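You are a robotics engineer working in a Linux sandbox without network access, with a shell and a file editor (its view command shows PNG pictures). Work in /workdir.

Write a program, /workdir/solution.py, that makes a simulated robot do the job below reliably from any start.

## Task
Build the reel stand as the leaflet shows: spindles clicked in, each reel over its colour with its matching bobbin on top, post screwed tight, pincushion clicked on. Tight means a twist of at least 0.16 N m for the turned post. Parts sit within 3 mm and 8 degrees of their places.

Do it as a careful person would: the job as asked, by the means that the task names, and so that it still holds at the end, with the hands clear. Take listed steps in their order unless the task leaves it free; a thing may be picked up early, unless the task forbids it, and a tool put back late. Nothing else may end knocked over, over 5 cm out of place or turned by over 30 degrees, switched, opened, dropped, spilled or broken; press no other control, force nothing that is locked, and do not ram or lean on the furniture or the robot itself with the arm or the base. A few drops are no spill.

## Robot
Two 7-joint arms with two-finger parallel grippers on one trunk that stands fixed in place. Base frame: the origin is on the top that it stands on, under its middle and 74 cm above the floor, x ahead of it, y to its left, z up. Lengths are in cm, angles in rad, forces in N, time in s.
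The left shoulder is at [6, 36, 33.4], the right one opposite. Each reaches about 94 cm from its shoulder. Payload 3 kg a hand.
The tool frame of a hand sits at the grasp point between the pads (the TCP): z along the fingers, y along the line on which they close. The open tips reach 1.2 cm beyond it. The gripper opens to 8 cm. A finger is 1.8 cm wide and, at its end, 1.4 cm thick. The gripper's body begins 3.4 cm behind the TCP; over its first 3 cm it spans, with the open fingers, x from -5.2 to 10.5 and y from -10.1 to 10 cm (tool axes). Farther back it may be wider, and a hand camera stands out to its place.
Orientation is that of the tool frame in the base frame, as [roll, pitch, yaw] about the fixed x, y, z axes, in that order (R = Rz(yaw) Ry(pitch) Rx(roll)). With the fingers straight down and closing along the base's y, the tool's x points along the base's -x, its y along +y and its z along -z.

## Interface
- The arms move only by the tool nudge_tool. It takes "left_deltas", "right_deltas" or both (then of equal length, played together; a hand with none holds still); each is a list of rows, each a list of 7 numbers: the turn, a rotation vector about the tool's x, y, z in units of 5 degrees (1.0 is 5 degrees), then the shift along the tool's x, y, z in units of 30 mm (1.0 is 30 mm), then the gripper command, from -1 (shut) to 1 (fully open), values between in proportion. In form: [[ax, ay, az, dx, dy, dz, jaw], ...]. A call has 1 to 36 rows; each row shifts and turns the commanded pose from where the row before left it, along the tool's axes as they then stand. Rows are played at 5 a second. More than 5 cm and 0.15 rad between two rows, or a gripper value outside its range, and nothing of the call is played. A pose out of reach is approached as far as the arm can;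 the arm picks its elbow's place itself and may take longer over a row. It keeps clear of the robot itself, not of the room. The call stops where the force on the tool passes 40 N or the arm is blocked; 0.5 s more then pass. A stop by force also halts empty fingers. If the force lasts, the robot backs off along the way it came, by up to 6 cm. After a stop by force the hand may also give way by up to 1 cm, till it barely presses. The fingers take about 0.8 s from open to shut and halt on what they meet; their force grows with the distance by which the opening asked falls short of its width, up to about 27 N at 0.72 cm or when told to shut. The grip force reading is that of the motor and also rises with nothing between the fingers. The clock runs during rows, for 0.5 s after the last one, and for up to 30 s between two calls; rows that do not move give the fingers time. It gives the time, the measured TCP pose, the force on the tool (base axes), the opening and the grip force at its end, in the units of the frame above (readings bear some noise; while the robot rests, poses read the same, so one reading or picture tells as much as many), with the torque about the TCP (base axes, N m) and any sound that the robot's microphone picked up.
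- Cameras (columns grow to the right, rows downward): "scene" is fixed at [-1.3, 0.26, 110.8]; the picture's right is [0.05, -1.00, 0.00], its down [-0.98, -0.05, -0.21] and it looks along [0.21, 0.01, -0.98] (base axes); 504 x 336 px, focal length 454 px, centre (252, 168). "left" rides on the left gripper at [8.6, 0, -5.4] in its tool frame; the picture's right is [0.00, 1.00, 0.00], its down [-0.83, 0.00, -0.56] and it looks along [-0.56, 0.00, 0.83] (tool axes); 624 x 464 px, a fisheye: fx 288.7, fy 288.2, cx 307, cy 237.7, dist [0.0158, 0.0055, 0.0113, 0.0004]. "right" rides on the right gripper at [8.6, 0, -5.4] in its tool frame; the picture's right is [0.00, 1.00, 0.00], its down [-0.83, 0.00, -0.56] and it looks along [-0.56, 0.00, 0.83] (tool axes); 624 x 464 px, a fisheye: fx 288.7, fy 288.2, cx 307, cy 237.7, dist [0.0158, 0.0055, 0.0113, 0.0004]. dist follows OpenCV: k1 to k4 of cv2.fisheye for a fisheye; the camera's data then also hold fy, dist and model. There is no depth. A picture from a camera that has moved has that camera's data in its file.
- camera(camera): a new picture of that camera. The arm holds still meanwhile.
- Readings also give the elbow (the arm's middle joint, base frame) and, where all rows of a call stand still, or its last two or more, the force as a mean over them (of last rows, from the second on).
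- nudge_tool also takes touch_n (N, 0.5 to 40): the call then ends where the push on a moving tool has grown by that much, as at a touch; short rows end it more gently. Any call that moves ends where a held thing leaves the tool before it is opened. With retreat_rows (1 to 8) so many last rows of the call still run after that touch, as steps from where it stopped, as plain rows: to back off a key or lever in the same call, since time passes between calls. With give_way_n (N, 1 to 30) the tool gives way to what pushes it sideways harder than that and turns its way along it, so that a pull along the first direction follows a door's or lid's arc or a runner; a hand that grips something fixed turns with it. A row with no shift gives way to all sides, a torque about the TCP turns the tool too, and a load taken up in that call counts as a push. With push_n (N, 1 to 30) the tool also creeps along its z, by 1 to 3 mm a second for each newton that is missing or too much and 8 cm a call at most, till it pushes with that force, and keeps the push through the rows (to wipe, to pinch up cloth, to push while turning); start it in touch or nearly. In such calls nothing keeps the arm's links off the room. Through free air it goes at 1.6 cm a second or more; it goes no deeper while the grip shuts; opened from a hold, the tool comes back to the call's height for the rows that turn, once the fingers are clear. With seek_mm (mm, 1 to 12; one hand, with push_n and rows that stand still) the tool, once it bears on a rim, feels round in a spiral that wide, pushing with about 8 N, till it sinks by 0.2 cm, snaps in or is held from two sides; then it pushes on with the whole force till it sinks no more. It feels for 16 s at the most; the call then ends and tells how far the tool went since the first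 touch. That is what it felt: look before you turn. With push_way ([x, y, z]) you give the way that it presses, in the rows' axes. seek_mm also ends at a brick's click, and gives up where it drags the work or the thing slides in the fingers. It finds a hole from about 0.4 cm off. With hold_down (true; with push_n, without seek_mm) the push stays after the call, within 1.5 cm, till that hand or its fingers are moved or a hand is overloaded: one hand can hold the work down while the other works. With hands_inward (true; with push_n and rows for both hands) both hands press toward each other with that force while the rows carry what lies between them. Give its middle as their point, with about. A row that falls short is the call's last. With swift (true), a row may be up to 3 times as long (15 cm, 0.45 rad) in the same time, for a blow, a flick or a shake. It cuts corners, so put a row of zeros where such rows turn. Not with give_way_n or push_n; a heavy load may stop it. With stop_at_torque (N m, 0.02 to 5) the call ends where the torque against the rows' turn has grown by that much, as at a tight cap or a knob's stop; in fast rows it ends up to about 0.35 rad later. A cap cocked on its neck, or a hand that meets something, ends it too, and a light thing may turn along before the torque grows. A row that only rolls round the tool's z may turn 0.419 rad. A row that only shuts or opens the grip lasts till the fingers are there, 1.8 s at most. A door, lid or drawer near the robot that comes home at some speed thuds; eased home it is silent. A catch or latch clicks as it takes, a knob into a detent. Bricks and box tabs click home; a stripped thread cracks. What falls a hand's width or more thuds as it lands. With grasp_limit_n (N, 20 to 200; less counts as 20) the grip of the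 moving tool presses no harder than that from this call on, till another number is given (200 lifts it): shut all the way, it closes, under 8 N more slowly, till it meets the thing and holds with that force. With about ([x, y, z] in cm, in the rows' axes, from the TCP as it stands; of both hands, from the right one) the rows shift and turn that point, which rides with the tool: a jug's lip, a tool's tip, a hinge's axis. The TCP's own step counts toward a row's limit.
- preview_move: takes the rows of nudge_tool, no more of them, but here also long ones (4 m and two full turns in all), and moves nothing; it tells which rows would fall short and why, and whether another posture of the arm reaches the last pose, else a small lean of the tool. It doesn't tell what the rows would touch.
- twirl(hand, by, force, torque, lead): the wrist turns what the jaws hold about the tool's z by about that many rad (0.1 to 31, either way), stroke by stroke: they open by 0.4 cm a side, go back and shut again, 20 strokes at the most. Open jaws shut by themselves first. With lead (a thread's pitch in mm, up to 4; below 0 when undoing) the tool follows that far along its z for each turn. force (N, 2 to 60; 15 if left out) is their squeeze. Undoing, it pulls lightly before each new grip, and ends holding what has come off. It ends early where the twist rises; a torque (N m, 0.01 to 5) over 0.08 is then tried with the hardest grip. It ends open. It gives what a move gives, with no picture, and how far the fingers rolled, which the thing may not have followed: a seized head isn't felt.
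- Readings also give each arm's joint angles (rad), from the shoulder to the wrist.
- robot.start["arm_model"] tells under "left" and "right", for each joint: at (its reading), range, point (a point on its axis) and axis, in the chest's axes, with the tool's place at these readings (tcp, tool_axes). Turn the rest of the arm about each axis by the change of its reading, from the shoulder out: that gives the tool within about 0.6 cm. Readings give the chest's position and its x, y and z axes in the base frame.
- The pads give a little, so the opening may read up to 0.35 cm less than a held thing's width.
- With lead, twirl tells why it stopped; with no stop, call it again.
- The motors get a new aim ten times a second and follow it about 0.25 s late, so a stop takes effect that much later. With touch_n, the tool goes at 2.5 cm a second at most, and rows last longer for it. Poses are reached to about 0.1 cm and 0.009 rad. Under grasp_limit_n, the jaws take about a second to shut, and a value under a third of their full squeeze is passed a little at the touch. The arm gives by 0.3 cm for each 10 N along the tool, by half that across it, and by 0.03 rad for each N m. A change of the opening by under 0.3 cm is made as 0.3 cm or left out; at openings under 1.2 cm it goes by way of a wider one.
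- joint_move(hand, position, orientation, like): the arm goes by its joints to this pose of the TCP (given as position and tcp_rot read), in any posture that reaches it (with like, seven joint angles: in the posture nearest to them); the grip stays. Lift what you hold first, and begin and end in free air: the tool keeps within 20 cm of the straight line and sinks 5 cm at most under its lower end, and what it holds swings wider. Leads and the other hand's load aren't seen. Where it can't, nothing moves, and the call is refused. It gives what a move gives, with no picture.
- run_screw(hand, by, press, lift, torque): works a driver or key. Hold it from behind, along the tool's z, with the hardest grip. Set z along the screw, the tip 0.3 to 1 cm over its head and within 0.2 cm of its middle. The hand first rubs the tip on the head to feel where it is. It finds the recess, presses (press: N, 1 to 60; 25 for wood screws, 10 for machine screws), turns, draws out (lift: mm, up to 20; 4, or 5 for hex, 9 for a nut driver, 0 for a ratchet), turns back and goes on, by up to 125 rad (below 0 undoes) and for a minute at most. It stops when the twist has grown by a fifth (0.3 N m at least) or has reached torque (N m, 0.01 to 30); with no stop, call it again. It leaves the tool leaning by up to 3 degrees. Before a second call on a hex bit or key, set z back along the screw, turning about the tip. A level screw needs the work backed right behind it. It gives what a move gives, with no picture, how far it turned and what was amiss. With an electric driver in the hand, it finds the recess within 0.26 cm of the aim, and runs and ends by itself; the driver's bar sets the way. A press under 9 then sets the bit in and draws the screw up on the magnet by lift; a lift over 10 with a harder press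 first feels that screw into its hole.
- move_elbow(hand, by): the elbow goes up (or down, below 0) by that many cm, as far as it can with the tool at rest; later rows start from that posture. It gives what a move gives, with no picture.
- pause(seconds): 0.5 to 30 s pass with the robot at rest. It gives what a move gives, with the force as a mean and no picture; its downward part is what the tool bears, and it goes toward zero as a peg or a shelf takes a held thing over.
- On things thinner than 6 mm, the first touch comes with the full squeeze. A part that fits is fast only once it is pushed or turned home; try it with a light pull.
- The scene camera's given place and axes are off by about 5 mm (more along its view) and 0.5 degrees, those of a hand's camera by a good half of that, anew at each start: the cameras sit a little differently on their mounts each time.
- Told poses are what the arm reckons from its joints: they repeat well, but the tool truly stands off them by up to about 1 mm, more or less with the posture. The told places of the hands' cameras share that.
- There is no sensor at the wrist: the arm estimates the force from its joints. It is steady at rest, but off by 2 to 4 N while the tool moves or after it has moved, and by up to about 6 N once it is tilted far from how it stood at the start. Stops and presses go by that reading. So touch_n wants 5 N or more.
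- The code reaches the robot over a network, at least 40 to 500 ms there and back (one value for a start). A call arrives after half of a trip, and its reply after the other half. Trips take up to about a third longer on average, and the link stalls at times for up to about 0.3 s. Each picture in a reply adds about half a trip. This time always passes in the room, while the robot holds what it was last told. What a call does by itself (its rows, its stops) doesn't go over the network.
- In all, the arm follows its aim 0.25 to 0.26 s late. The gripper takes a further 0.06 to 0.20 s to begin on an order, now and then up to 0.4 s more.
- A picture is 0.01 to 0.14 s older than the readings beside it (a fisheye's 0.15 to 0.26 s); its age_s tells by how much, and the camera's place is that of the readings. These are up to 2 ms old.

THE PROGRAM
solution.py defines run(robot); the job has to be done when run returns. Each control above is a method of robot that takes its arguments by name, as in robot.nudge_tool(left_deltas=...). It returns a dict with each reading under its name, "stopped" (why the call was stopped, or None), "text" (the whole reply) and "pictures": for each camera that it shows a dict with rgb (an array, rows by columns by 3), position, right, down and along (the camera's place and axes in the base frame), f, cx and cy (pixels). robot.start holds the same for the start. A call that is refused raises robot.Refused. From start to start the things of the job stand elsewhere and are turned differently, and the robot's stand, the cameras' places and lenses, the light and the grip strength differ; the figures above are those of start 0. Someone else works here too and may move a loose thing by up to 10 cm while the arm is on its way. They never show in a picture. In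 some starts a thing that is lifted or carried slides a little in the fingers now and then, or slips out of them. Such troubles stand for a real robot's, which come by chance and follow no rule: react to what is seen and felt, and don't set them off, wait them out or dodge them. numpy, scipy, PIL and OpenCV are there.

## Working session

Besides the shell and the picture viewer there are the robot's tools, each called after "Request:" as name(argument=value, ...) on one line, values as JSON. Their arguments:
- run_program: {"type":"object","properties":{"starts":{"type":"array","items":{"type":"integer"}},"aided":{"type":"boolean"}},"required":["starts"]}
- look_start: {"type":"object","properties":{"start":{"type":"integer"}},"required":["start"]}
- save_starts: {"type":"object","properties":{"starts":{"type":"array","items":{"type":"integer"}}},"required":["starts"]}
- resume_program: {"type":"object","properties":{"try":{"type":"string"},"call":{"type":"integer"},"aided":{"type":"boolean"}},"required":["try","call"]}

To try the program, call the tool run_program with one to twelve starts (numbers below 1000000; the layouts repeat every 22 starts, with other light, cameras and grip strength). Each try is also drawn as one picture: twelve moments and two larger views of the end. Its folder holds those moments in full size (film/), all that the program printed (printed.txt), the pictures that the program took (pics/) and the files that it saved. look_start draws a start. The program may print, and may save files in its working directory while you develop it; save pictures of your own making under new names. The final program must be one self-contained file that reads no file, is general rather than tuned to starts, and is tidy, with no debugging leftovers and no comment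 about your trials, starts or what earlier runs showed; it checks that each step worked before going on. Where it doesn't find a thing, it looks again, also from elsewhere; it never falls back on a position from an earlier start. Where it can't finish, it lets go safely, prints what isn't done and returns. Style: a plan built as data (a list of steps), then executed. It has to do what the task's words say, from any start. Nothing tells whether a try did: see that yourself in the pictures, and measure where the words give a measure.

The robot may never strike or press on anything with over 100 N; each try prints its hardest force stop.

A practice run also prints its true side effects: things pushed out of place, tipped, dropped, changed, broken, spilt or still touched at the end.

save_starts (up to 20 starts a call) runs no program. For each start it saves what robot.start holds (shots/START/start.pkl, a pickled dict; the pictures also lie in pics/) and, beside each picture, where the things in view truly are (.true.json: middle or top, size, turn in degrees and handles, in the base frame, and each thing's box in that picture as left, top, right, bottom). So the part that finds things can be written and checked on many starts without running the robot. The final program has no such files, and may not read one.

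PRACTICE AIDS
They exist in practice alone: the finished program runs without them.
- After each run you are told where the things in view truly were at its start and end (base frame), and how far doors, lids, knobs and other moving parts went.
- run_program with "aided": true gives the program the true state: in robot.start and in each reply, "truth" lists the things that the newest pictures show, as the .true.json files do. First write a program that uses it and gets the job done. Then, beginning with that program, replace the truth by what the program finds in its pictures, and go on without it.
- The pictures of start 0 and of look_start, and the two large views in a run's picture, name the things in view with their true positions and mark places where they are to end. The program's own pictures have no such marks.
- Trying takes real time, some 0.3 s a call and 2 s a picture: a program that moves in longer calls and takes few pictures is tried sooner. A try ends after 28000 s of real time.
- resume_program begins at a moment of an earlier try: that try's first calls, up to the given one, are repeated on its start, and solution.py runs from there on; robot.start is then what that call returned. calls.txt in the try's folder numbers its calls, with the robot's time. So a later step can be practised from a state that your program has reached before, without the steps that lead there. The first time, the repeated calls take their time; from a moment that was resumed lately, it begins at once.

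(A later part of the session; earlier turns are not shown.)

```bash
cd /workdir; sed -n '/DONE blue bobbin/,$p' runs/033_start59/log.txt | cut -c1-220 | grep -v "w 2.6.*stop_at_torque.*} *$" | head -150; mkdir -p data/r033; for s in 28 45 47 51 57 59; do mkdir -p data/r033/s$s; cp runs/033_start$s/dump*.pkl data/r033/s$s/ 2>/dev/null; done; ls -la data/r033/*
```

```text
DONE blue bobbin on its spindle [-0.03  0.04  0.  ] 0.65
   [993.1] l [39.93 51.94 42.15] err [-0.07 -0.06  0.15] f [-0.8 -1.3 -0.6] tz 0.03 w 3.17   
   [998.8] r [42.6  17.09 15.5 ] err [-0.08 -0.08 -0.21] f [-1.1 -2.9  2.1] tz 0.21 w 4.52   
confirm post [ 0.01 -0.11  0.  ] 0.65
   [1004.0] r [42.62 17.25  9.68] err [-0.06  0.08  0.08] f [-0.8 -3.3  1.5] tz 0.18 w 4.52 {'touch_n': 12}  
take post right tilt 0.0 slant 0.0 [0.  0.  4.6] yaw 0.65 room 1.5 strain 0.36
confirm post [-0.02  0.02  0.  ] 0.61
   [1006.2] r [42.64 17.13  9.08] err [-0.03  0.04  0.  ] f [-1.  -2.8  1.5] tz 0.18 w 4.52   
   [1008.6] r [42.75 17.05  4.6 ] err [ 0.08 -0.04  0.  ] f [-0.6 -2.8  1.2] tz -0.14 w 4.52 {'touch_n': 8}  
   [1010.3] r [42.74 17.04  4.55] err [-0.01 -0.01 -0.05] f [-0.7 -2.8  1.5] tz -0.11 w 2.71   
   [1011.7] r [42.72 17.07  7.04] err [-0.01  0.02 -0.01] f [-0.8 -1.9  1.4] tz -0.06 w 2.71   
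   [1015.4] r [ 27.27 -10.89  18.89] err [-0.18 -0.09 -0.17] f [-1.2 -2.4  1.2] tz 0.16 w 2.71   
confirm base [ 0.06 -0.07 -0.03] 0.76
   [1021.0] r [ 27.39 -10.74   9.88] err [-0.06  0.06  0.02] f [-1.  -1.9  3.1] tz 0.1 w 2.71 {'touch_n': 12}  
held [0.028 0.    4.55 ] [-0.032  0.051  0.061] [-0.014 -0.014 -1.   ] 0.91
confirm base [ 0.04 -0.03  0.  ] 0.65
   [1023.9] r [ 27.57 -11.02   8.73] err [ 0.05 -0.04  0.04] f [-1.3 -2.   2.9] tz 0.06 w 2.71 {'touch_n': 8}  
   [1025.7] r [ 27.55 -10.94   7.89] err [ 0.03  0.04 -0.  ] f [-1.9 -2.9  3.2] tz 0.12 w 2.71 {'touch_n': 7}  
   [1027.2] r [ 27.45 -11.04   7.36] err [-0.07 -0.06 -0.08] f [-2.8 -2.5  4.6] tz 0.09 w 2.71 {'touch_n': 7} stopped in row 2 (right hand): the force on the tool changed by as much as was asked; the  
engaged at [-0.07 -0.06  0.02] (0, 0)
   [1028.2] r [ 27.52 -11.     7.38] err [0.07 0.04 0.02] f [-1.7 -1.8  2.9] tz 0.12 w 3.89   
   [1029.8] r [ 27.53 -11.    12.74] err [ 0.01  0.   -0.01] f [ 2.  -2.9  1. ] tz 0.2 w 3.89   
confirm base [-0.1  -0.1   0.06] 0.77
DONE post set on the stud [ 0.    0.01 -0.01] 0.82
   [1033.1] r [ 27.38 -11.03  15.79] err [-0.02 -0.02  0.04] f [-0.4 -2.9  1.3] tz -0.04 w 3.89   
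confirm base [-0.01  0.03 -0.06] 0.72
   [1036.8] r [ 27.4  -10.99  12.39] err [-0.    0.02 -0.01] f [-0.2 -2.6  2. ] tz -0.02 w 3.89 {'touch_n': 12}  
confirm base [ 0.01 -0.01  0.03] 0.76
stroke right 1.7981830046041338 -0.051816995379891234
   [1040.7] r [ 27.44 -11.04   7.92] err [ 0.03 -0.04  0.  ] f [-0.9 -2.8  2.9] tz 0.01 w 3.89 {'touch_n': 8}  
   [1041.9] r [ 27.43 -11.05   7.92] err [-0.01 -0.01  0.  ] f [-0.5 -3.7  3.4] tz 0.06 w 2.64   
swung 1.85 1.8 False
   [1054.0] r [ 27.37 -10.98   7.91] err [0.   0.11 0.01] f [ 0.8 -2.9  2. ] tz -0.07 w 4.03   
   [1057.3] r [ 27.42 -11.02   7.95] err [ 0.01 -0.02  0.03] f [-0.5 -2.   1.7] tz -0.05 w 4.03   
   [1058.4] r [ 27.39 -11.04   7.93] err [-0.03 -0.02 -0.02] f [-1.9 -3.   1.8] tz 0.02 w 2.67   
swung 1.85 3.7 False
   [1070.2] r [ 27.39 -11.07   7.93] err [ 0.04 -0.03 -0.03] f [-0.9 -3.8  1. ] tz 0.26 w 3.99   
   [1073.8] r [ 27.41 -10.97   7.92] err [0.   0.03 0.  ] f [-1.3 -3.9  3.6] tz 0.16 w 3.99   
   [1074.8] r [ 27.39 -10.98   7.91] err [-0.02 -0.01 -0.01] f [-2.5 -4.6  3.6] tz 0.21 w 2.64   
swung 1.86 5.6 False
   [1083.2] r [ 27.4  -10.95   7.95] err [0.04 0.04 0.02] f [ 0.5 -2.8  0.7] tz 0.21 w 4.03   
   [1086.6] r [ 27.4  -10.96   7.88] err [-0.01  0.04 -0.04] f [ 0.6 -2.8  2.9] tz 0.29 w 4.03   
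   [1087.6] r [ 27.38 -10.96   7.86] err [-0.02  0.   -0.02] f [-0.9 -4.   2.9] tz 0.29 w 2.67   
swung 1.85 7.4 False
   [1096.0] r [ 27.42 -10.9    7.92] err [0.03 0.09 0.04] f [-1.  -2.3  2.2] tz -0.05 w 3.96   
   [1099.4] r [ 27.37 -11.07   7.91] err [-0.04 -0.07 -0.01] f [-2.7 -2.   1.6] tz -0.04 w 3.96   
   [1100.4] r [ 27.36 -11.09   7.89] err [-0.01 -0.02 -0.02] f [-3.7 -2.9  1.2] tz 0.03 w 2.64   
swung 1.85 9.3 False
   [1111.7] r [ 27.41 -11.03   7.9 ] err [0.04 0.08 0.04] f [-0.7 -3.   2.7] tz 0.01 w 4.03   
   [1115.1] r [ 27.37 -11.1    7.94] err [-0.04 -0.1   0.02] f [-0.1 -1.9  1.7] tz 0.25 w 4.03   
   [1116.0] r [ 27.35 -11.1    7.93] err [-0.02  0.   -0.01] f [-1.4 -2.5  1.8] tz 0.25 w 2.67   
swung 1.85 11.1 False
   [1124.6] r [ 27.4  -11.09   7.89] err [0.04 0.05 0.03] f [-2.1 -2.8  2. ] tz 0.26 w 3.96   
   [1128.0] r [ 27.37 -10.97   7.9 ] err [-0.04  0.03 -0.02] f [ 0.3 -2.3  0.6] tz 0.03 w 3.96   
   [1129.2] r [ 27.36 -10.98   7.89] err [-0.01 -0.01 -0.01] f [-0.9 -3.   0.7] tz 0.02 w 2.64   
swung 1.85 13.0 False
   [1139.6] r [ 27.45 -10.93   7.9 ] err [0.13 0.03 0.03] f [-0.3 -2.2  1.9] tz -0.16 w 4.03   
   [1143.0] r [ 27.32 -10.97   7.92] err [-0.09  0.03  0.  ] f [-0.1 -3.3  1.9] tz 0.19 w 4.03   
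   [1144.0] r [ 27.29 -10.97   7.91] err [-0.03  0.   -0.01] f [-1.6 -3.8  2. ] tz 0.19 w 2.67   
swung 1.85 14.8 False
   [1152.6] r [ 27.38 -11.05   7.98] err [ 0.01 -0.01 -0.01] f [-2.2 -1.8  0.6] tz 0.05 w 3.96   
   [1156.0] r [ 27.37 -11.     7.88] err [-0.04 -0.   -0.04] f [-2.3 -2.9  1. ] tz 0.06 w 3.96   
   [1157.2] r [ 27.36 -11.01   7.87] err [-0.01 -0.01 -0.01] f [-2.8 -3.5  1.7] tz 0.08 w 2.64   
swung 1.85 16.7 False
   [1166.0] r [ 27.35 -10.97   7.94] err [-0.02  0.1   0.02] f [-0.3 -4.1  1.3] tz 0.14 w 4.03   
   [1169.5] r [ 27.36 -11.01   7.95] err [-0.05 -0.01  0.03] f [-3.  -2.2  2.4] tz -0.14 w 4.03   
   [1170.7] r [ 27.32 -11.01   7.93] err [-0.04  0.   -0.02] f [-4.2 -3.3  2.1] tz -0.06 w 2.67   
   [1172.6] r [ 27.33 -11.01   7.93] err [-0.08 -0.01  0.01] f [-1.1 -3.2  2. ] tz 0.24 w 2.67 {'stop_at_torque': 0.3} stopped in row 4 (right hand): the torque grew by the amount asked; the commanded pose is  
swung 0.17 17.2 True
   [1173.7] r [ 27.33 -11.     7.93] err [0.   0.01 0.  ] f [-1.1 -2.8  2. ] tz 0.25 w 3.96   
   [1174.7] r [ 27.42 -11.02   7.89] err [ 0.01 -0.02 -0.03] f [-1.  -3.5  2. ] tz 0.1 w 3.96   
   [1175.7] r [ 27.39 -11.03   7.87] err [-0.03 -0.01 -0.02] f [-2.1 -3.7  2.3] tz 0.11 w 2.61   
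swung 1.85 19.0 False
   [1184.5] r [ 27.41 -10.97   7.87] err [-0.02  0.1   0.  ] f [-0.2 -3.6  2.1] tz 0.03 w 4.03   
   [1187.9] r [ 27.42 -11.01   7.89] err [ 0.01 -0.01 -0.03] f [-1.2 -2.5  0. ] tz -0.1 w 4.03   
   [1188.9] r [ 27.4  -11.02   7.88] err [-0.02 -0.01 -0.01] f [-2.1 -3.7  0. ] tz -0.12 w 2.67   
   [1190.5] r [ 27.41 -11.02   7.87] err [ 0.   -0.02 -0.05] f [-2.2 -2.   1.1] tz 0.06 w 2.67 {'stop_at_torque': 0.3} stopped in row 4 (right hand): the torque grew by the amount asked; the commanded pose is  
swung 0.17 19.5 True
   [1191.7] r [ 27.41 -11.03   7.87] err [ 0.   -0.01  0.  ] f [-1.9 -1.9  0.4] tz 0.07 w 3.96   
   [1192.8] r [ 27.4  -11.01   7.97] err [-0.01 -0.01  0.05] f [-1.7 -2.   0. ] tz -0.11 w 3.96   
   [1194.0] r [ 27.4  -11.02   7.96] err [ 0.   -0.01 -0.01] f [-2.2 -2.3  0. ] tz -0.11 w 2.64   
   [1205.0] r [ 27.42 -11.04   7.93] err [ 0.01 -0.04  0.01] f [-2.7 -3.4  7.6] tz 0.08 w 2.61 {'stop_at_torque': 0.33999999999999997} stopped in row 31 (right hand): the torque grew by the amount asked; the commanded po
swung 1.59 21.1 True
   [1206.0] r [ 27.41 -11.03   7.92] err [-0.01  0.01 -0.01] f [-1.3 -2.3  3.6] tz 0.07 w 4.03   
   [1209.0] r [ 27.45 -11.03   7.89] err [ 0.04 -0.03 -0.03] f [-1.3 -2.5  0.7] tz -0.15 w 4.03   
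   [1210.2] r [ 27.43 -11.04   7.88] err [-0.02 -0.01 -0.01] f [-2.7 -3.4  0.9] tz -0.11 w 2.61   
   [1220.0] r [ 27.41 -11.1    7.91] err [ 0.   -0.1  -0.01] f [ 0.4 -2.7 -2.5] tz 0.02 w 2.61 {'stop_at_torque': 0.33999999999999997} stopped in row 29 (right hand): the torque grew by the amount asked; the commanded po
swung 1.53 22.6 True
   [1221.0] r [ 27.41 -11.1    7.91] err [0. 0. 0.] f [-0.4 -3.5 -2.3] tz 0.04 w 4.03   
   [1223.8] r [ 27.43 -11.     7.91] err [ 0.02 -0.   -0.01] f [-0.8 -2.3  0.4] tz 0.07 w 4.03   
   [1224.8] r [ 27.42 -11.01   7.9 ] err [-0.01 -0.01 -0.01] f [-2.6 -2.9  0.6] tz -0.04 w 2.61   
swung 1.85 24.5 False
   [1235.6] r [ 27.46 -10.95   7.89] err [ 0.11  0.04 -0.01] f [-2.1 -2.2  2.6] tz 0.0 w 4.03   
   [1239.0] r [ 27.4  -11.01   7.87] err [-0.01 -0.01 -0.05] f [-0.1 -1.1  2.7] tz 0.0 w 4.03   
   [1240.0] r [ 27.37 -11.03   7.85] err [-0.03 -0.02 -0.02] f [-1.2 -2.   2.7] tz 0.12 w 2.67   
   [1245.7] r [ 27.39 -11.04   7.9 ] err [-0.02 -0.04 -0.02] f [-0.6 -1.5  0.6] tz 0.01 w 2.67 {'stop_at_torque': 0.3} stopped in row 25 (right hand): the torque grew by the amount asked; the commanded pose is 
swung 1.3 25.8 True
   [1246.7] r [ 27.39 -11.03   7.9 ] err [0.   0.01 0.  ] f [-2.3 -1.3  0.6] tz 0.04 w 3.96   
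   [1249.3] r [ 27.39 -11.05   7.87] err [-0.02 -0.05 -0.05] f [-0.8 -1.1  1.2] tz 0.04 w 3.96   
   [1250.5] r [ 27.38 -11.05   7.86] err [-0.01  0.   -0.01] f [-1.4 -1.6  1.2] tz 0.03 w 2.61   
   [1251.6] r [ 27.36 -11.05   7.86] err [-0.05 -0.05 -0.06] f [ 0.  -3.4  1.1] tz -0.05 w 2.61 {'stop_at_torque': 0.33999999999999997} stopped in row 3 (right hand): the torque grew by the amount asked; the commanded po
swung 0.07 26.3 True
   [1252.8] r [ 27.36 -11.05   7.86] err [0. 0. 0.] f [-1.2 -2.   1.1] tz 0.1 w 4.03   
   [1254.4] r [ 27.32 -11.04  12.8 ] err [-0.04  0.01  0.03] f [-1.2 -4.9  3.3] tz -0.13 w 4.03   
confirm base [-0.01 -0.12 -0.  ] 0.81
DONE post screwed tight [ 0.   -0.02 -0.01] 0.88
   [1259.8] r [40.13 28.14 15.71] err [ 0.07 -0.02  0.  ] f [-1.9 -3.  -0.1] tz -0.09 w 6.9   
confirm red pincushion [0.03 0.01 0.  ] 0.89
   [1265.2] r [40.07 28.11  7.02] err [ 0.01 -0.05 -0.05] f [-0.8 -2.3  3. ] tz 0.09 w 6.9 {'touch_n': 12}  
take red pincushion right tilt 0.0 slant -0.0 [-0.   0.   2.3] yaw 1.83 room 5.5 strain 0.69
confirm red pincushion [-0.   -0.02  0.  ] 0.85
   [1267.3] r [40.04 28.14  6.47] err [-0.06 -0.01  0.02] f [-2.1 -3.6  1.9] tz 0.12 w 6.9   
   [1269.6] r [40.15 28.18  2.29] err [ 0.05  0.03 -0.01] f [-1.6 -2.2  3.5] tz 0.06 w 6.9 {'touch_n': 8}  
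   [1271.3] r [40.13 28.21  2.32] err [-0.02  0.03  0.03] f [-0.5 -2.8  3.6] tz -0.11 w 5.15   
   [1272.7] r [40.11 28.18  4.73] err [-0.02 -0.03 -0.09] f [-1.  -3.5  2.1] tz -0.13 w 5.15   
   [1276.9] r [ 27.37 -11.08  16.66] err [ 0.03 -0.02 -0.16] f [-1.4 -1.8  3.5] tz 0.07 w 5.15   
confirm base [-0.01 -0.   -0.01] 0.77
   [1280.5] r [ 27.36 -11.08  13.23] err [ 0.02 -0.02 -0.  ] f [-1.9 -2.5  1.5] tz 0.21 w 5.15 {'touch_n': 12}  
held [ 0.032 -0.     2.32 ] [ 0.061  0.047 -0.081] [ 0.008 -0.    -1.   ] 0.71
SLID [ 0.036  0.039 -0.089] [ 0.018  0.001 -1.   ] 0.78
confirm base [ 0.01 -0.02  0.02] 0.78
   [1283.6] r [ 27.38 -11.07  12.03] err [-0.01  0.01 -0.01] f [-0.9 -1.5  1.8] tz 0.05 w 5.15 {'touch_n': 8}  
   [1285.4] r [ 27.37 -11.06  11.26] err [-0.02  0.02  0.02] f [ 0.  -3.2  1.1] tz 0.16 w 5.15 {'touch_n': 7}  
   [1286.2] r [ 27.34 -11.15  11.15] err [-0.05 -0.07  0.01] f [-1.  -1.8  1.1] tz 0.13 w 5.15 {'touch_n': 7}  
engaged at [-0.05 -0.07  0.41] (0, 0)
   [1287.0] r [ 27.38 -11.13  11.06] err [0.04 0.02 0.03] f [-0.6 -2.5  0.6] tz 0.05 w 5.15   
   [1287.9] r [ 27.38 -11.12  10.91] err [ 0.    0.01 -0.03] f [-0.3 -2.7  1. ] tz 0.08 w 5.15   
   [1288.7] r [ 27.39 -11.1   10.88] err [0.01 0.02 0.09] f [-0.5 -3.3  3.2] tz 0.07 w 5.15   
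   [1289.5] r [ 27.41 -11.06  10.87] err [0.02 0.04 0.11] f [-0.9 -4.4  9. ] tz 0.08 w 5.15   
   [1290.3] r [ 27.4  -11.    10.85] err [-0.01  0.06  0.1 ] f [-3.8 -7.1 14.2] tz 0.06 w 5.15   
   [1291.1] r [ 27.41 -11.    10.84] err [0.01 0.   0.11] f [-5.9 -6.4 18. ] tz 0.06 w 5.15   
   [1292.0] r [ 27.41 -11.05  10.75] err [ 0.   -0.05  0.03] f [-6.6 -7.2 16.8] tz 0.13 w 5.15   heard: snap
   [1293.8] r [ 27.4  -11.06  10.75] err [-0.01 -0.01  0.  ] f [-0.5 -3.2  1.4] tz -0.15 w 6.34   
   [1295.4] r [ 27.41 -11.13  15.48] err [ 0.01 -0.07 -0.42] f [-1.3 -2.5  0.7] tz 0.01 w 6.34   
confirm base [0.01 0.02 0.01] 0.77
DONE pincushion clicked onto the post [ 0.03 -0.03  0.08] 0.75
   [1300.8] r [ 39.78 -52.14  41.94] err [-0.22 -0.14 -0.06] f [-1.3 -2.3  1.8] tz 0.04 w 6.34   
data/r033/s28:
total 5964
drwxr-xr-x 2 agent agent    4096 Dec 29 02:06 .
drwxr-xr-x 8 agent agent    4096 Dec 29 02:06 ..
-rw-r--r-- 1 agent agent 2612475 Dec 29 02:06 dump0.pkl
-rw-r--r-- 1 agent agent 3481906 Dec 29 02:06 dump1.pkl

data/r033/s45:
total 3412
drwxr-xr-x 2 agent agent    4096 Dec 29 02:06 .
drwxr-xr-x 8 agent agent    4096 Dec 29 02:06 ..
-rw-r--r-- 1 agent agent 3481912 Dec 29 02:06 dump0.pkl

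data/r033/s47:
total 8
drwxr-xr-x 2 agent agent 4096 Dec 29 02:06 .
drwxr-xr-x 8 agent agent 4096 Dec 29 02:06 ..

data/r033/s51:
total 8
drwxr-xr-x 2 agent agent 4096 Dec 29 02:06 .
drwxr-xr-x 8 agent agent 4096 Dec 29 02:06 ..

data/r033/s57:
total 3412
drwxr-xr-x 2 agent agent    4096 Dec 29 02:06 .
drwxr-xr-x 8 agent agent    4096 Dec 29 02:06 ..
-rw-r--r-- 1 agent agent 3481908 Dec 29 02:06 dump0.pkl

data/r033/s59:
total 3412
drwxr-xr-x 2 agent agent    4096 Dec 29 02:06 .
drwxr-xr-x 8 agent agent    4096 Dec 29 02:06 ..
-rw-r--r-- 1 agent agent 3481909 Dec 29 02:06 dump0.pkl
```

View /workdir/runs/033_start59/film.png

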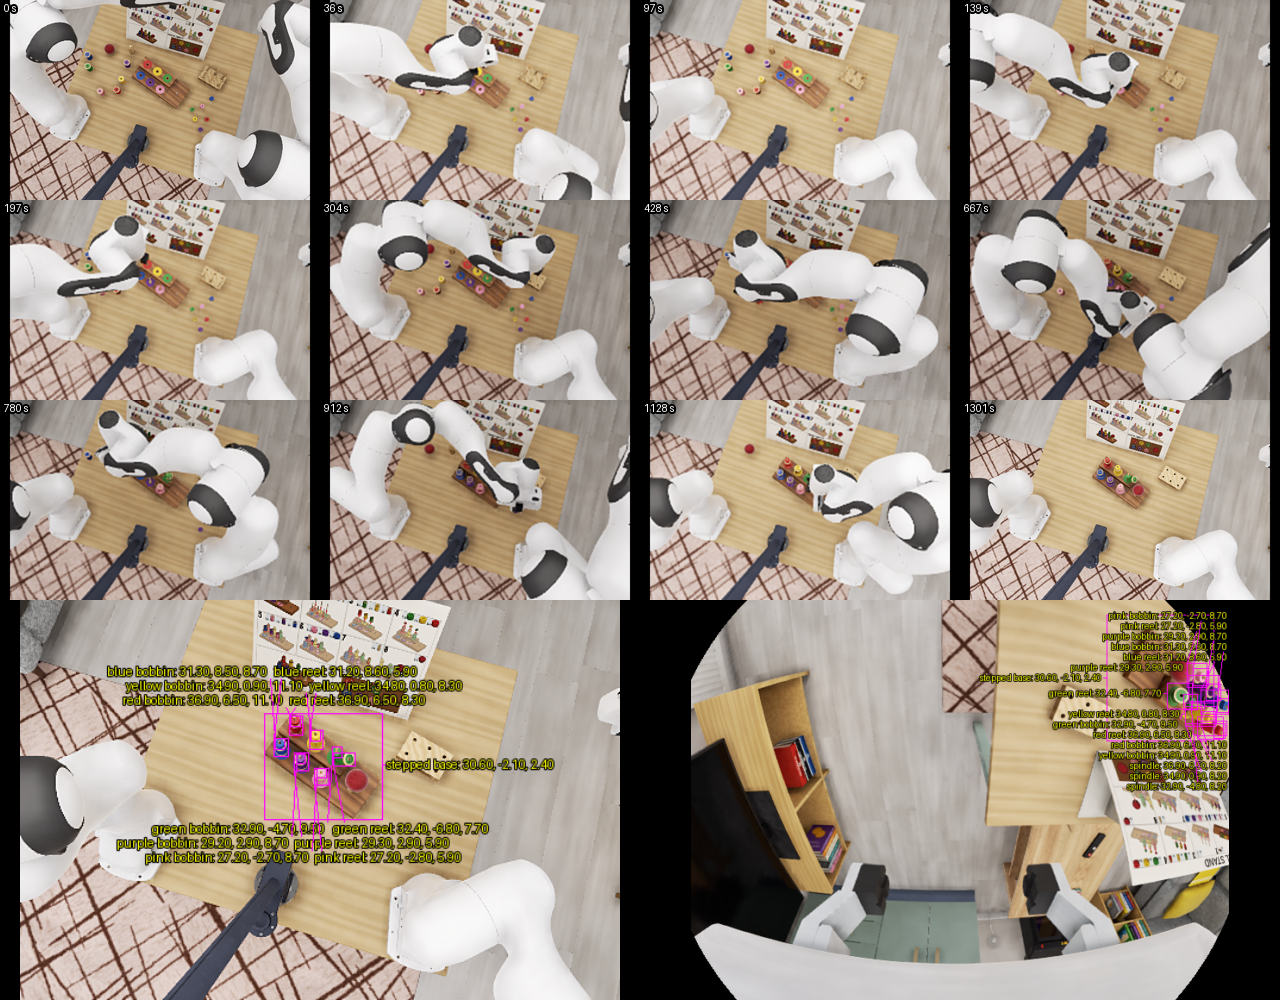

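```bash
cd /workdir; sed -n '/DONE red reel/,/DONE blue bobbin/p' runs/033_start59/log.txt | cut -c1-200 | awk '/^   \[/{ split($0,a,"f \\["); split(a[2],b,"]"); n=split(b[1],c," "); m=0; for(i=1;i<=n;i++){v=c[i]<0?-c[i]:c[i]; if(v>m)m=v}; if(m>4.5 || /stopped|heard/) print; next} /confirm base|DONE|take/{print}'
```

```text
DONE red reel on its spindle [-0.    0.04 -0.03] 0.85
take green bobbin left tilt -0.0 slant -0.0 [ 0.  -0.   1.4] yaw -1.83 room 1.51 strain 0.46
confirm base [ 0.    0.05 -0.02] 0.85
confirm base [ 0.  0. -0.] 0.85
confirm base [-0.08 -0.04  0.01] 0.69
DONE green bobbin on its spindle [-0.02 -0.01 -0.04] 0.9
take yellow bobbin left tilt 0.3 slant 0.3 [ 0.    -0.     1.557] yaw -2.75 room 1.19 strain 0.31
take yellow bobbin left tilt -0.0 slant -0.0 [0.  0.  1.4] yaw -2.23 room 3.96 strain 0.6
confirm base [ 0.    0.01 -0.02] 0.78
confirm base [0.02 0.02 0.01] 0.76
confirm base [-0.01 -0.02 -0.02] 0.71
DONE yellow bobbin on its spindle [ 0.    0.03 -0.04] 0.82
take red bobbin left tilt 0.3 slant 0.3 [ 0.    -0.     1.557] yaw -2.62 room 1.86 strain 0.56
take red bobbin left tilt -0.0 slant -0.0 [0.  0.  1.4] yaw -2.23 room 3.99 strain 0.62
   [686.3] l [36.83  6.86 16.07] err [-0.05  0.06  0.07] f [-0.7 -4.7 -1.9] tz 0.13 w 1.98   
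confirm base [-0.02 -0.    0.03] 0.82
confirm base [ 0.02  0.   -0.01] 0.82
confirm base [ 0.01 -0.    0.03] 0.79
DONE red bobbin on its spindle [-0.01  0.03 -0.05] 0.63
take pink reel right tilt 0.3 slant 0.3 [-0.   0.   3.8] yaw 2.36 room 5.51 strain 0.44
take pink reel right tilt 0.0 slant 0.0 [0.  0.  4.2] yaw 2.09 room 4.75 strain 0.66
confirm base [ 0.04 -0.1  -0.03] 0.76
confirm base [ 0.02  0.   -0.02] 0.74
confirm base [0.01 0.01 0.  ] 0.67
DONE pink reel on its spindle [-0.03 -0.02  0.03] 0.82
take purple reel right tilt 0.0 slant 0.0 [0.  0.  4.2] yaw 0.79 room 1.26 strain 0.19
confirm base [-0.05 -0.01  0.02] 0.76
   [798.0] r [29.32  3.11 16.21] err [-0.04  0.07 -0.06] f [ 0.5 -2.3  5.1] tz 0.0 w 3.0 {'touch_n': 12}  
confirm base [0.03 0.01 0.  ] 0.73
confirm base [-0.   -0.01  0.  ] 0.66
DONE purple reel on its spindle [-0.01 -0.   -0.01] 0.88
take blue reel right tilt 0.0 slant 0.0 [0.  0.  4.2] yaw 1.96 room 4.79 strain 0.92
confirm base [-0.03  0.    0.01] 0.76
confirm base [ 0.02  0.01 -0.01] 0.75
confirm base [ 0.02 -0.02  0.  ] 0.62
DONE blue reel on its spindle [-0.05  0.07 -0.04] 0.82
take pink bobbin left tilt -0.0 slant -0.0 [0.  0.  1.4] yaw -2.09 room 1.45 strain 0.49
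confirm base [-0.08  0.08  0.07] 0.75
confirm base [ 0.05 -0.01 -0.03] 0.73
confirm base [-0.01  0.02 -0.  ] 0.69
DONE pink bobbin on its spindle [ 0.03  0.03 -0.06] 0.88
take purple bobbin left tilt 0.55 slant 0.55 [0.424 0.424 1.669] yaw -2.36 room 1.65 strain 0.88
take purple bobbin left tilt -0.0 slant -0.0 [0.  0.  1.4] yaw -2.09 room 3.55 strain 0.67
confirm base [-0.06  0.05 -0.05] 0.81
confirm base [ 0.03 -0.   -0.  ] 0.81
confirm base [-0.  0.  0.] 0.8
DONE purple bobbin on its spindle [-0.04 -0.    0.03] 0.61
take blue bobbin left tilt -0.0 slant -0.0 [0.  0.  1.4] yaw -2.36 room 1.34 strain 0.53
confirm base [ 0.   -0.02 -0.01] 0.83
confirm base [0.   0.01 0.01] 0.79
confirm base [ 0.   -0.03 -0.  ] 0.76
DONE blue bobbin on its spindle [-0.03  0.04  0.  ] 0.65
```

```bash
cd /workdir; for s in 45 49 56 58 59 60 61; do echo -n "$s: "; sed -n '/DONE red reel/,$p' runs/033_start$s/log.txt | grep '^confirm base' | awk '{printf "%s ", $NF}'; echo; done; head -5 runs/033_start59/calls.txt | cut -c1-200; ls runs/033_start59
```

```text
45: 0.85 0.85 0.8 0.84 0.84 0.78 0.89 0.88 0.85 0.78 0.8 0.71 0.76 0.74 0.66 0.77 0.74 0.61 0.73 0.69 0.65 0.76 0.7 0.69 0.78 0.75 0.74 0.76 0.8 0.89 0.83 0.78 0.8 0.83 0.8 0.85 0.77 
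49: 0.81 0.78 0.76 0.74 0.76 0.73 0.79 0.79 0.79 0.8 0.78 0.7 0.73 0.74 0.69 0.73 0.72 0.59 0.7 0.67 0.65 0.84 0.76 0.77 0.83 0.81 0.78 0.88 0.85 0.83 0.81 0.84 0.82 0.81 0.83 0.81 
56: 0.78 0.8 0.76 0.84 0.85 0.83 0.9 0.9 0.85 0.76 0.73 0.69 0.73 0.71 0.66 0.7 0.72 0.62 0.73 0.7 0.68 0.74 0.7 0.67 0.87 0.85 0.81 0.78 0.8 0.76 0.77 0.74 0.77 0.83 0.77 0.75 
58: 0.76 0.76 0.76 0.81 0.8 0.8 0.87 0.87 0.83 0.72 0.7 0.62 0.73 0.7 0.6 0.73 0.7 0.62 0.74 0.71 0.67 0.72 0.67 0.63 0.86 0.85 0.81 0.77 0.86 0.78 0.81 0.77 0.78 0.81 0.77 0.77 
59: 0.85 0.85 0.69 0.78 0.76 0.71 0.82 0.82 0.79 0.76 0.74 0.67 0.76 0.73 0.66 0.76 0.75 0.62 0.75 0.73 0.69 0.81 0.81 0.8 0.83 0.79 0.76 0.76 0.65 0.77 0.72 0.76 0.81 0.77 0.78 0.77 
60: 0.76 0.75 0.76 0.77 0.78 0.75 0.81 0.81 0.77 0.75 0.71 0.68 0.74 0.73 0.64 0.72 0.72 0.6 0.68 0.65 0.62 0.72 0.68 0.7 0.69 0.69 0.68 0.78 0.79 0.81 0.79 0.8 0.77 0.79 0.77 0.78 0.81 0.75 0.72 
61: 0.82 0.82 0.79 0.82 0.82 0.81 0.85 0.87 0.84 0.77 0.74 0.69 0.77 0.78 0.69 0.78 0.76 0.68 0.72 0.69 0.68 0.75 0.71 0.73 0.84 0.86 0.84 0.81 0.84 0.86 0.82 0.85 0.88 
1 4.9 s nudge_tool
2 7.1 s nudge_tool
3 7.2 s preview_move
4 10.0 s nudge_tool
5 11.1 s pause
calls.txt
dump0.pkl
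film.png
log.txt
printed.txt
solution.py
```

```bash
cd /workdir; sed -n '/DONE red reel/,/DONE yellow bobbin/p' runs/033_start59/log.txt | cut -c1-200 | head -34; awk '$2>=555 && $2<=600' runs/033_start59/calls.txt | tr '\n' ';'
```

```text
DONE red reel on its spindle [-0.    0.04 -0.03] 0.85
   [533.5] r [ 40.05 -52.08  42.01] err [ 0.05 -0.08  0.01] f [ 0.2 -1.6  2.5] tz -0.01 w 4.22   
   [538.9] l [ 24.71 -18.12  15.6 ] err [-0.2   0.03 -0.11] f [ 0.2  0.2 -2.4] tz -0.01 w 3.8   
confirm green bobbin [-0.04  0.05 -0.  ] 0.9
   [545.9] l [ 22.51 -20.4    3.81] err [0.02 0.03 0.01] f [ 0.1 -1.9  0.2] tz 0.13 w 3.8 {'touch_n': 12}  
take green bobbin left tilt -0.0 slant -0.0 [ 0.  -0.   1.4] yaw -1.83 room 1.51 strain 0.46
confirm green bobbin [ 0.07  0.01 -0.  ] 0.87
   [548.0] l [ 22.53 -20.37   3.21] err [ 0.01  0.01 -0.02] f [ 0.8 -1.7  0.8] tz 0.11 w 3.8   
   [549.4] l [ 22.52 -20.47   1.45] err [-0.   -0.09  0.05] f [-2.  -0.2 -0.4] tz 0.19 w 3.8 {'touch_n': 8}  
   [550.6] l [ 22.52 -20.46   1.45] err [0.   0.01 0.  ] f [-2.2 -0.7  0.3] tz 0.12 w 1.98   
   [552.0] l [ 22.49 -20.47   3.89] err [-0.04 -0.01 -0.06] f [-1.3 -0.8  0. ] tz 0.01 w 1.98   
   [554.5] l [33.   -4.65 16.04] err [ 0.06 -0.03  0.05] f [-0.6  0.2 -1. ] tz 0.15 w 1.98   
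confirm base [ 0.    0.05 -0.02] 0.85
   [556.8] l [32.97 -4.67 16.03] err [ 0.03 -0.05  0.04] f [-1.9 -2.8  0.7] tz 0.12 w 1.98 {'touch_n': 12}  
held [0.094 0.    1.449] [-0.119  0.035  0.099] [ 0.003 -0.    -1.   ] 0.95
confirm base [ 0.  0. -0.] 0.85
   [559.6] l [32.87 -4.53 14.76] err [-0.04  0.03 -0.01] f [ 0.1 -0.3  0.5] tz 0.12 w 1.98 {'touch_n': 8}  
   [561.4] l [32.88 -4.52 13.98] err [-0.03  0.04  0.01] f [ 0.2 -0.5 -0.1] tz 0.15 w 1.98 {'touch_n': 7}  
   [563.0] l [32.97 -4.56 12.07] err [ 0.06  0.   -0.  ] f [-1.6 -2.4  2. ] tz 0.09 w 1.98 {'touch_n': 7}  
engaged at [0.06 0.   0.1 ] (0, 0)
   [564.0] l [32.97 -4.55 12.07] err [0.   0.01 0.  ] f [-1.4 -2.3  2. ] tz 0.08 w 3.17   
   [565.2] l [32.94 -4.57 15.1 ] err [-0.03 -0.02  0.03] f [-1.7 -1.5 -0.6] tz 0.01 w 3.17   
confirm base [-0.08 -0.04  0.01] 0.69
DONE green bobbin on its spindle [-0.02 -0.01 -0.04] 0.9
   [569.7] l [ 21.74 -19.38  15.84] err [ 0.   -0.02 -0.09] f [-3.2 -0.2  0.9] tz 0.27 w 3.76   
confirm yellow bobbin [-0.01  0.1   0.  ] 0.82
   [577.1] l [ 18.18 -22.96   3.86] err [-0.12  0.03  0.06] f [-1.  -2.9  0.1] tz 0.22 w 3.76 {'touch_n': 12}  
take yellow bobbin left tilt 0.3 slant 0.3 [ 0.    -0.     1.557] yaw -2.75 room 1.19 strain 0.31
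confirm yellow bobbin [ 0.03 -0.01 -0.  ] 0.83
   [579.3] l [ 18.33 -22.99   3.27] err [-0.   -0.09 -0.02] f [-1.8  0.5  1.4] tz 0.44 w 3.76   
   [580.6] l [ 18.37 -22.92   1.55] err [ 0.04 -0.02 -0.01] f [ 1.  -2.2  0.3] tz 0.1 w 3.76 {'touch_n': 8}  
   [581.8] l [ 18.37 -22.91   1.54] err [ 0.    0.01 -0.01] f [ 1.  -2.1  0.5] tz 0.09 w 2.01   
   [583.2] l [ 18.32 -22.82   4.03] err [-0.05  0.09 -0.01] f [-0.6 -1.7 -0.2] tz 0.1 w 2.01   
   [586.2] l [ 15.62 -11.84  16.08] err [-0.04  0.02  0.04] f [-1.8 -0.8 -1.4] tz 0.17 w 2.01   
417 555.6 s pause;418 555.7 s camera;419 556.8 s nudge_tool;420 557.9 s pause;421 558.0 s camera;422 559.6 s nudge_tool;423 561.4 s nudge_tool;424 563.0 s nudge_tool;425 564.0 s nudge_tool;426 565.2 s nudge_tool;427 566.3 s pause;428 566.5 s camera;429 566.9 s preview_move;430 569.7 s nudge_tool;431 570.8 s pause;432 570.9 s camera;433 577.1 s nudge_tool;434 578.2 s pause;435 578.4 s camera;436 579.3 s nudge_tool;437 580.6 s nudge_tool;438 581.8 s nudge_tool;439 583.2 s nudge_tool;440 583.4 s preview_move;441 586.2 s nudge_tool;442 587.4 s pause;443 587.5 s camera;444 593.7 s nudge_tool;445 594.9 s pause;446 594.9 s camera;447 595.8 s nudge_tool;448 597.0 s nudge_tool;449 598.6 s nudge_tool;450 599.6 s nudge_tool;
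```

```bash
cd /workdir; grep -h -B3 -A3 'is not where it was\|has shifted' runs/0[23]*/log.txt | grep -v '^   \[' | cut -c1-170 | head -80
```

```text
refit base [0.03 0.22 0.35] 0.33
find base 1 12.0 [33.88  0.11  0.  ] [-0.16 -0.49 -0.48] 0.75
TROUBLE yellow bobbin on its spindle the base is not where it was
refit base [ 0.04 -0.03 -0.04] 0.27
find base 1 12.0 [33.86  0.12  0.  ] [-0.02  0.01 -0.  ] 0.75
TROUBLE yellow bobbin on its spindle the base is not where it was
TROUBLE yellow bobbin on its spindle the hand has no way to that place
TROUBLE yellow bobbin on its spindle the hand has no way to that place
TROUBLE yellow bobbin on its spindle the hand has no way to that place
--
find spindle 1 2.0 [ 39.02 -47.86   0.  ] [-1.34 -1.94  0.  ] 0.46
find spindle 1 12.0 [ 44.76 -46.81  -0.  ] [ 4.39 -0.89 -0.  ] 0.53
TROUBLE spindle clicked into the purple socket the spindle is not where it was
find spindle 1 2.0 [ 46.67 -47.63  -0.  ] [ 1.91 -0.82  0.  ] 0.52
TROUBLE spindle clicked into the purple socket the spindle has shifted
find spindle 1 2.0 [ 47.38 -48.29  -0.  ] [ 0.71 -0.66  0.  ] 0.53
take spindle right (0, 0, 0) 0.52 room 10.0 strain 0.0
find spindle 1 2.0 [ 46.85 -48.55  -0.  ] [-0.52 -0.26 -0.  ] 0.45
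find spindle 1 12.0 [ 39.29 -51.65  -0.  ] [-8.09 -3.36  0.  ] 0.59
TROUBLE spindle clicked into the purple socket the spindle is not where it was
find spindle 1 2.0 [ 37.57 -51.71   0.  ] [-1.71 -0.06  0.  ] 0.47
find spindle 1 12.0 [ 42.98 -50.03   0.  ] [3.69 1.62 0.  ] 0.57
TROUBLE spindle clicked into the purple socket the spindle is not where it was
find spindle 1 2.0 [ 45.21 -49.03  -0.  ] [ 2.23  1.   -0.  ] 0.6
TROUBLE spindle clicked into the purple socket the spindle has shifted
find spindle 1 2.0 [ 46.52 -49.17   0.  ] [ 1.32 -0.14  0.  ] 0.56
TROUBLE spindle clicked into the purple socket the spindle has shifted
find spindle 1 2.0 [ 47.29 -49.38   0.  ] [ 0.77 -0.21  0.  ] 0.5
find spindle 1 12.0 [ 43.6  -50.62   0.  ] [-2.92 -1.45  0.  ] 0.5
TROUBLE spindle clicked into the purple socket the spindle is not where it was
--
refit base [ 0.02 -0.16 -0.07] 0.2
find base 1 12.0 [30.76 -2.02 -0.  ] [0.24 0.26 1.04] 0.62
TROUBLE green bobbin on its spindle the base is not where it was
refit base [-0.06 -0.   -0.12] 0.16
find base 1 12.0 [30.75 -1.86  0.  ] [-0.01  0.16  0.  ] 0.59
TROUBLE green bobbin on its spindle the base is not where it was
refit base [ 0.12  0.04 -0.02] 0.15
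find base 1 12.0 [30.73 -1.88 -0.  ] [-0.02 -0.01 -0.  ] 0.49
TROUBLE green bobbin on its spindle the base is not where it was
--
refit base [ 0.08  0.06 -0.08] 0.13
find base 1 12.0 [ 27.78 -16.51  -0.  ] [ -3.03 -14.62   0.  ] 0.26
TROUBLE green bobbin on its spindle the base is not where it was
--
find spindle 1 2.0 [ 31.3  -22.94  -0.  ] [-0.22  1.81  0.  ] 0.35
find spindle 1 12.0 [ 43.27 -17.86  -0.  ] [11.76  6.89  0.  ] 0.49
TROUBLE spindle clicked into the green socket the spindle is not where it was
--
find spindle 1 2.0 [42.62 -6.09  0.  ] [0.11 1.84 0.  ] 0.29
find spindle 1 12.0 [ 32.21 -16.03  -0.  ] [-10.3  -8.1  -0. ] 0.42
TROUBLE spindle clicked into the green socket the spindle is not where it was
--
find spindle 1 2.0 [ 31.14 -23.64  -0.  ] [-0.49 -1.77  0.  ] 0.23
find spindle 1 12.0 [ 42.7  -10.99  -0.  ] [11.07 10.88  0.  ] 0.51
TROUBLE spindle clicked into the green socket the spindle is not where it was
--
find spindle 1 2.0 [35.57 15.49  0.  ] [1.77 1.54 0.  ] 0.25
find spindle 1 12.0 [25.01 11.7   0.  ] [-8.78 -2.25  0.  ] 0.38
TROUBLE spindle clicked into the green socket the spindle is not where it was
--
find spindle 1 2.0 [42.39 -0.07  0.  ] [-0.17  1.35  0.  ] 0.31
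find spindle 1 12.0 [30.43 -5.73 -0.  ] [-12.13  -4.31   0.  ] 0.33
TROUBLE spindle clicked into the green socket the spindle is not where it was
--
find spindle 1 2.0 [ 33.23 -35.73   0.  ] [-0.29 -0.4   0.  ] 0.24
find spindle 1 12.0 [ 34.92 -28.8   -0.  ] [ 1.39  6.52 -0.  ] 0.46
TROUBLE spindle clicked into the green socket the spindle is not where it was
--
find spindle 1 2.0 [ 31.31 -24.36   0.  ] [0.42 0.39 0.  ] 0.34
find spindle 1 12.0 [ 28.78 -17.31  -0.  ] [-2.1   7.43 -0.  ] 0.46
TROUBLE spindle clicked into the green socket the spindle is not where it was
--
take green bobbin left (0, 0, 0) -2.23 room 4.22 strain 0.04
find green bobbin 1 2.0 [ 14.84 -10.92  -0.  ] [0. 0. 0.] 0.0
find green bobbin 1 12.0 [13.09 -5.31 -0.  ] [-1.75  5.61 -0.  ] 0.89
TROUBLE green bobbin on its spindle the green bobbin is not where it was
find green bobbin 1 2.0 [13.07 -5.28 -0.  ] [-0.02  0.03  0.  ] 0.89
--
take green reel right (0.3, 0, 0) 2.75 room 1.61 strain 0.76
```

```bash
cd /workdir; echo 61; sed -n '/DONE post screwed/,$p' runs/033_start61/log.txt | cut -c1-220 | head -24;  grep 'find red pin\|find leaflet' runs/033_start61/log.txt; echo 51; sed -n '/DONE spindle clicked into the red/,/DONE green reel/p' runs/033_start51/log.txt | cut -c1-260 | awk 'NR<32 || /TROUBLE|take|set down|DONE/'; sed -n '/DONE pink bobbin/,$p' runs/033_start51/log.txt | cut -c1-330 | head -30
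```

```text
61
DONE post screwed tight [-0.    0.02 -0.08] 0.83
   [1227.1] r [48.71 22.82 22.73] err [0.   0.04 0.03] f [ 0.4 -0.1  0.3] tz -0.09 w 6.91   
confirm red pincushion [-0.02  0.08 -0.  ] 0.86
TROUBLE pincushion clicked onto the post something has come into the hand's way
   [1231.2] r [48.65 22.93 22.59] err [-0.04  0.06 -0.12] f [0.5 0.  1.2] tz 0.13 w 6.91   
confirm red pincushion [ 0.03 -0.01 -0.  ] 0.86
TROUBLE pincushion clicked onto the post something has come into the hand's way
   [1234.6] r [48.71 22.8  22.74] err [-0.01 -0.06  0.03] f [-1.4  1.5  1.9] tz -0.23 w 6.91   
confirm red pincushion [-0.02 -0.03  0.  ] 0.86
TROUBLE pincushion clicked onto the post something has come into the hand's way
   [1238.1] r [48.7  22.81 22.72] err [ 0.   -0.02  0.02] f [-1.4  1.5  1.8] tz -0.25 w 6.91   
confirm red pincushion [-0.02  0.02  0.  ] 0.85
TROUBLE pincushion clicked onto the post something has come into the hand's way
   [1241.6] r [48.73 22.89 22.69] err [ 0.05  0.04 -0.01] f [0.6 1.2 1.6] tz -0.07 w 6.91   
confirm red pincushion [ 0.02  0.05 -0.  ] 0.86
TROUBLE pincushion clicked onto the post something has come into the hand's way
   [1245.0] r [48.64 22.93 22.72] err [-0.06  0.03  0.02] f [-0.4  0.6  0.4] tz -0.13 w 6.91   
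confirm red pincushion [-0.01 -0.03 -0.  ] 0.86
TROUBLE pincushion clicked onto the post something has come into the hand's way
   [1248.4] r [48.66 22.82 22.68] err [-0.03 -0.05 -0.05] f [0.9 1.5 0.2] tz -0.04 w 6.91   
confirm red pincushion [-0.01  0.01 -0.  ] 0.86
TROUBLE pincushion clicked onto the post something has come into the hand's way
   [1251.7] r [48.68 22.82 22.71] err [ 0.   -0.06 -0.01] f [0.7 1.5 0.2] tz -0.03 w 6.91   
confirm red pincushion [-0.01  0.01 -0.  ] 0.86
find leaflet 2 None [47.71 -3.86  0.  ] [47.71 -3.86  0.  ] 0.91
find leaflet 2 None [47.81 -2.92 -0.  ] [ 0.1   0.94 -0.  ] 0.89
find leaflet 4 None [48.19 -3.91  0.  ] [ 0.37 -0.98  0.  ] 0.9
find red pincushion 4 None [48.71 22.78 -0.  ] [48.71 22.78 -0.  ] 0.76
51
DONE spindle clicked into the red socket [-0.    0.02  0.02] 0.87
   [382.3] l [39.8  52.   42.06] err [-0.2   0.    0.06] f [ 0.2 -1.  -2.7] tz -0.02 w 1.78   
   [396.1] r [26.6  36.04 16.18] err [-0.71 -0.    0.19] f [1.2 0.2 0.4] tz 0.06 w 4.61   
confirm green reel [-0.04  0.03 -0.  ] 0.87
   [402.9] r [22.31 36.11  7.12] err [0.   0.08 0.02] f [0.7 0.1 1.2] tz 0.05 w 4.61 {'touch_n': 12}  
take green reel right tilt 0.45 slant 0.45 [0.29  0.078 3.5  ] yaw -2.88 room 0.43 strain 0.96
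confirm green reel [ 0.15  0.05 -0.  ] 0.83
   [405.7] r [22.44 36.08  6.45] err [ 0.02 -0.05 -0.1 ] f [1.2 0.3 1.5] tz 0.13 w 4.61   
   [407.7] r [22.43 36.15  3.58] err [0.01 0.02 0.08] f [1.6 0.9 1.9] tz 0.12 w 4.61 {'touch_n': 8}  
   [409.1] r [22.42 36.15  3.58] err [-0.01  0.    0.  ] f [1.8 1.  2. ] tz 0.1 w 3.04   
   [410.7] r [22.44 36.13  6.01] err [ 0.02 -0.01 -0.07] f [ 1.2  0.4 -0.5] tz -0.04 w 3.04   
TROUBLE green reel on its spindle there is no free spot for the green reel
   [776.5] r [22.45 36.19  8.54] err [0.01 0.07 0.03] f [ 1.   0.6 -0.7] tz -0.07 w 3.02   
TROUBLE green reel on its spindle there is no free spot for the green reel
   [1143.3] r [22.44 36.16 11.04] err [-0.01 -0.02  0.  ] f [ 1.4  0.4 -1. ] tz -0.03 w 3.02   
TROUBLE green reel on its spindle there is no free spot for the green reel
   [1511.7] r [22.44 36.16 13.55] err [-0.    0.01  0.01] f [-0.1  1.1 -1.8] tz 0.01 w 3.02   
TROUBLE green reel on its spindle there is no free spot for the green reel
   [1879.1] r [22.45 36.18 15.99] err [ 0.01  0.03 -0.06] f [ 1.2  0.7 -1.5] tz 0.05 w 3.01   
TROUBLE green reel on its spindle there is no free spot for the green reel
   [2244.5] r [22.48 36.17 18.51] err [ 0.03 -0.    0.02] f [ 0.8  1.4 -1.1] tz 0.04 w 3.01   
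   [2249.4] r [39.95 33.61 18.17] err [-0.01 -0.08  0.09] f [ 1.5  2.2 -1.1] tz 0.07 w 3.01   
   [2257.1] r [39.88 33.7   5.3 ] err [-0.08  0.01 -0.08] f [1.8 1.  0. ] tz 0.22 w 3.01 {'touch_n': 12}  
set down green reel [40. 34.  0.] tilt 0.0 slant 0.450001418712654
held [1.278 0.    3.358] [-0.202  0.022  0.197] [-0.458  0.001 -0.889] 1.0
   [2259.9] r [39.91 33.66  5.29] err [-0.03 -0.03 -0.02] f [ 2.   0.6 -0.4] tz 0.2 w 3.01   
   [2261.3] r [39.89 33.72  4.26] err [-0.02  0.06  0.  ] f [2.2 0.7 0.2] tz 0.19 w 3.01 {'touch_n': 8}  
   [2263.2] r [39.93 33.62  3.62] err [ 0.02 -0.04 -0.04] f [ 2.1  1.4 -0.1] tz 0.17 w 3.01 {'touch_n': 6}  
   [2264.4] r [39.93 33.63  3.62] err [0.   0.01 0.  ] f [2.1 1.4 0.1] tz 0.17 w 4.21   
   [2266.0] r [39.99 33.51  7.47] err [ 0.06 -0.12 -0.  ] f [ 0.9  1.7 -0.7] tz 0.0 w 4.21   
   [2269.2] r [40.02 34.34 16.1 ] err [0.03 0.04 0.09] f [ 0.7  1.  -1.5] tz 0.0 w 4.61   
take green reel right tilt 0.0 slant 0.0 [0.  0.  4.2] yaw 1.96 room 3.28 strain 0.92
DONE green reel on its spindle [-0.   -0.05  0.02] 0.96
DONE pink bobbin on its spindle [ 0.02  0.04 -0.05] 0.87
   [2835.9] l [ 21.17 -26.95  15.95] err [ 0.01 -0.02 -0.09] f [ 3.5 -1.1 -2.6] tz -0.13 w 3.79   
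confirm purple bobbin [ 0.06 -0.13 -0.  ] 0.87
   [2844.1] l [ 16.83 -29.58   3.87] err [-0.04 -0.09  0.07] f [ 2.9 -0.8 -2.4] tz 0.05 w 3.79 {'touch_n': 12}  
take purple bobbin left tilt 0.55 slant 0.55 [0.52  0.3   1.669] yaw -2.62 room 2.45 strain 0.94
confirm purple bobbin [-0.02 -0.05 -0.  ] 0.68
   [2847.2] l [ 16.84 -29.56   3.38] err [-0.01  0.03  0.1 ] f [ 3.6 -0.7 -2.3] tz 0.12 w 3.79   
   [2848.2] l [ 16.86 -29.54   3.32] err [0.01 0.05 1.65] f [ 3.8 -1.8 -3. ] tz 0.05 w 3.79 {'touch_n': 8}  
TROUBLE purple bobbin on its spindle the hand met something on its way to the purple bobbin
   [2857.8] l [ 16.87 -29.55   3.34] err [-23.13 -81.55 -38.66] f [ 3.7 -1.9 -3.3] tz 0.04 w 7.99   
TROUBLE purple bobbin on its spindle the left arm did not get where it was sent
   [2866.9] l [ 16.87 -29.55   3.34] err [-23.13 -81.55 -38.66] f [ 3.8 -1.9 -3.2] tz 0.03 w 7.99   
TROUBLE purple bobbin on its spindle the left arm did not get where it was sent
   [2876.1] l [ 16.87 -29.55   3.34] err [-23.13 -81.55 -38.66] f [ 3.7 -1.9 -3.3] tz 0.05 w 7.99   
TROUBLE purple bobbin on its spindle the left arm did not get where it was sent
   [2885.2] l [ 16.87 -29.55   3.34] err [-23.13 -81.55 -38.66] f [ 3.7 -1.8 -3.3] tz 0.04 w 7.99   
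TROUBLE purple bobbin on its spindle the left arm did not get where it was sent
   [2894.3] l [ 16.87 -29.55   3.34] err [-23.13 -81.55 -38.66] f [ 3.6 -2.  -3.3] tz 0.03 w 7.99   
TROUBLE purple bobbin on its spindle the left arm did not get where it was sent
   [2903.5] l [ 16.87 -29.55   3.34] err [-23.13 -81.55 -38.66] f [ 3.7 -1.7 -3.2] tz 0.03 w 7.99   
TROUBLE purple bobbin on its spindle the left arm did not get where it was sent
   [2912.6] l [ 16.87 -29.55   3.34] err [-23.13 -81.55 -38.66] f [ 3.6 -1.8 -3.1] tz 0.02 w 7.99   
TROUBLE purple bobbin on its spindle the left arm did not get where it was sent
   [2915.7] l [ 16.87 -29.55   3.34] err [-23.13 -81.55 -38.66] f [ 3.6 -1.8 -3.2] tz 0.04 w 7.99   
TROUBLE hands clear the left arm did not get where it was sent
   [2918.7] l [ 16.87 -29.55   3.34] err [-23.13 -81.55 -38.66] f [ 3.7 -1.8 -3.2] tz 0.05 w 7.99   
TROUBLE hands clear the left arm did not get where it was sent
   [2921.7] l [ 16.87 -29.55   3.34] err [-23.13 -81.55 -38.66] f [ 3.8 -1.8 -3.3] tz 0.03 w 7.99   
TROUBLE hands clear the left arm did not get where it was sent
   [2924.7] l [ 16.87 -29.55   3.34] err [-23.13 -81.55 -38.66] f [ 3.7 -1.9 -3.2] tz 0.03 w 7.99   
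```

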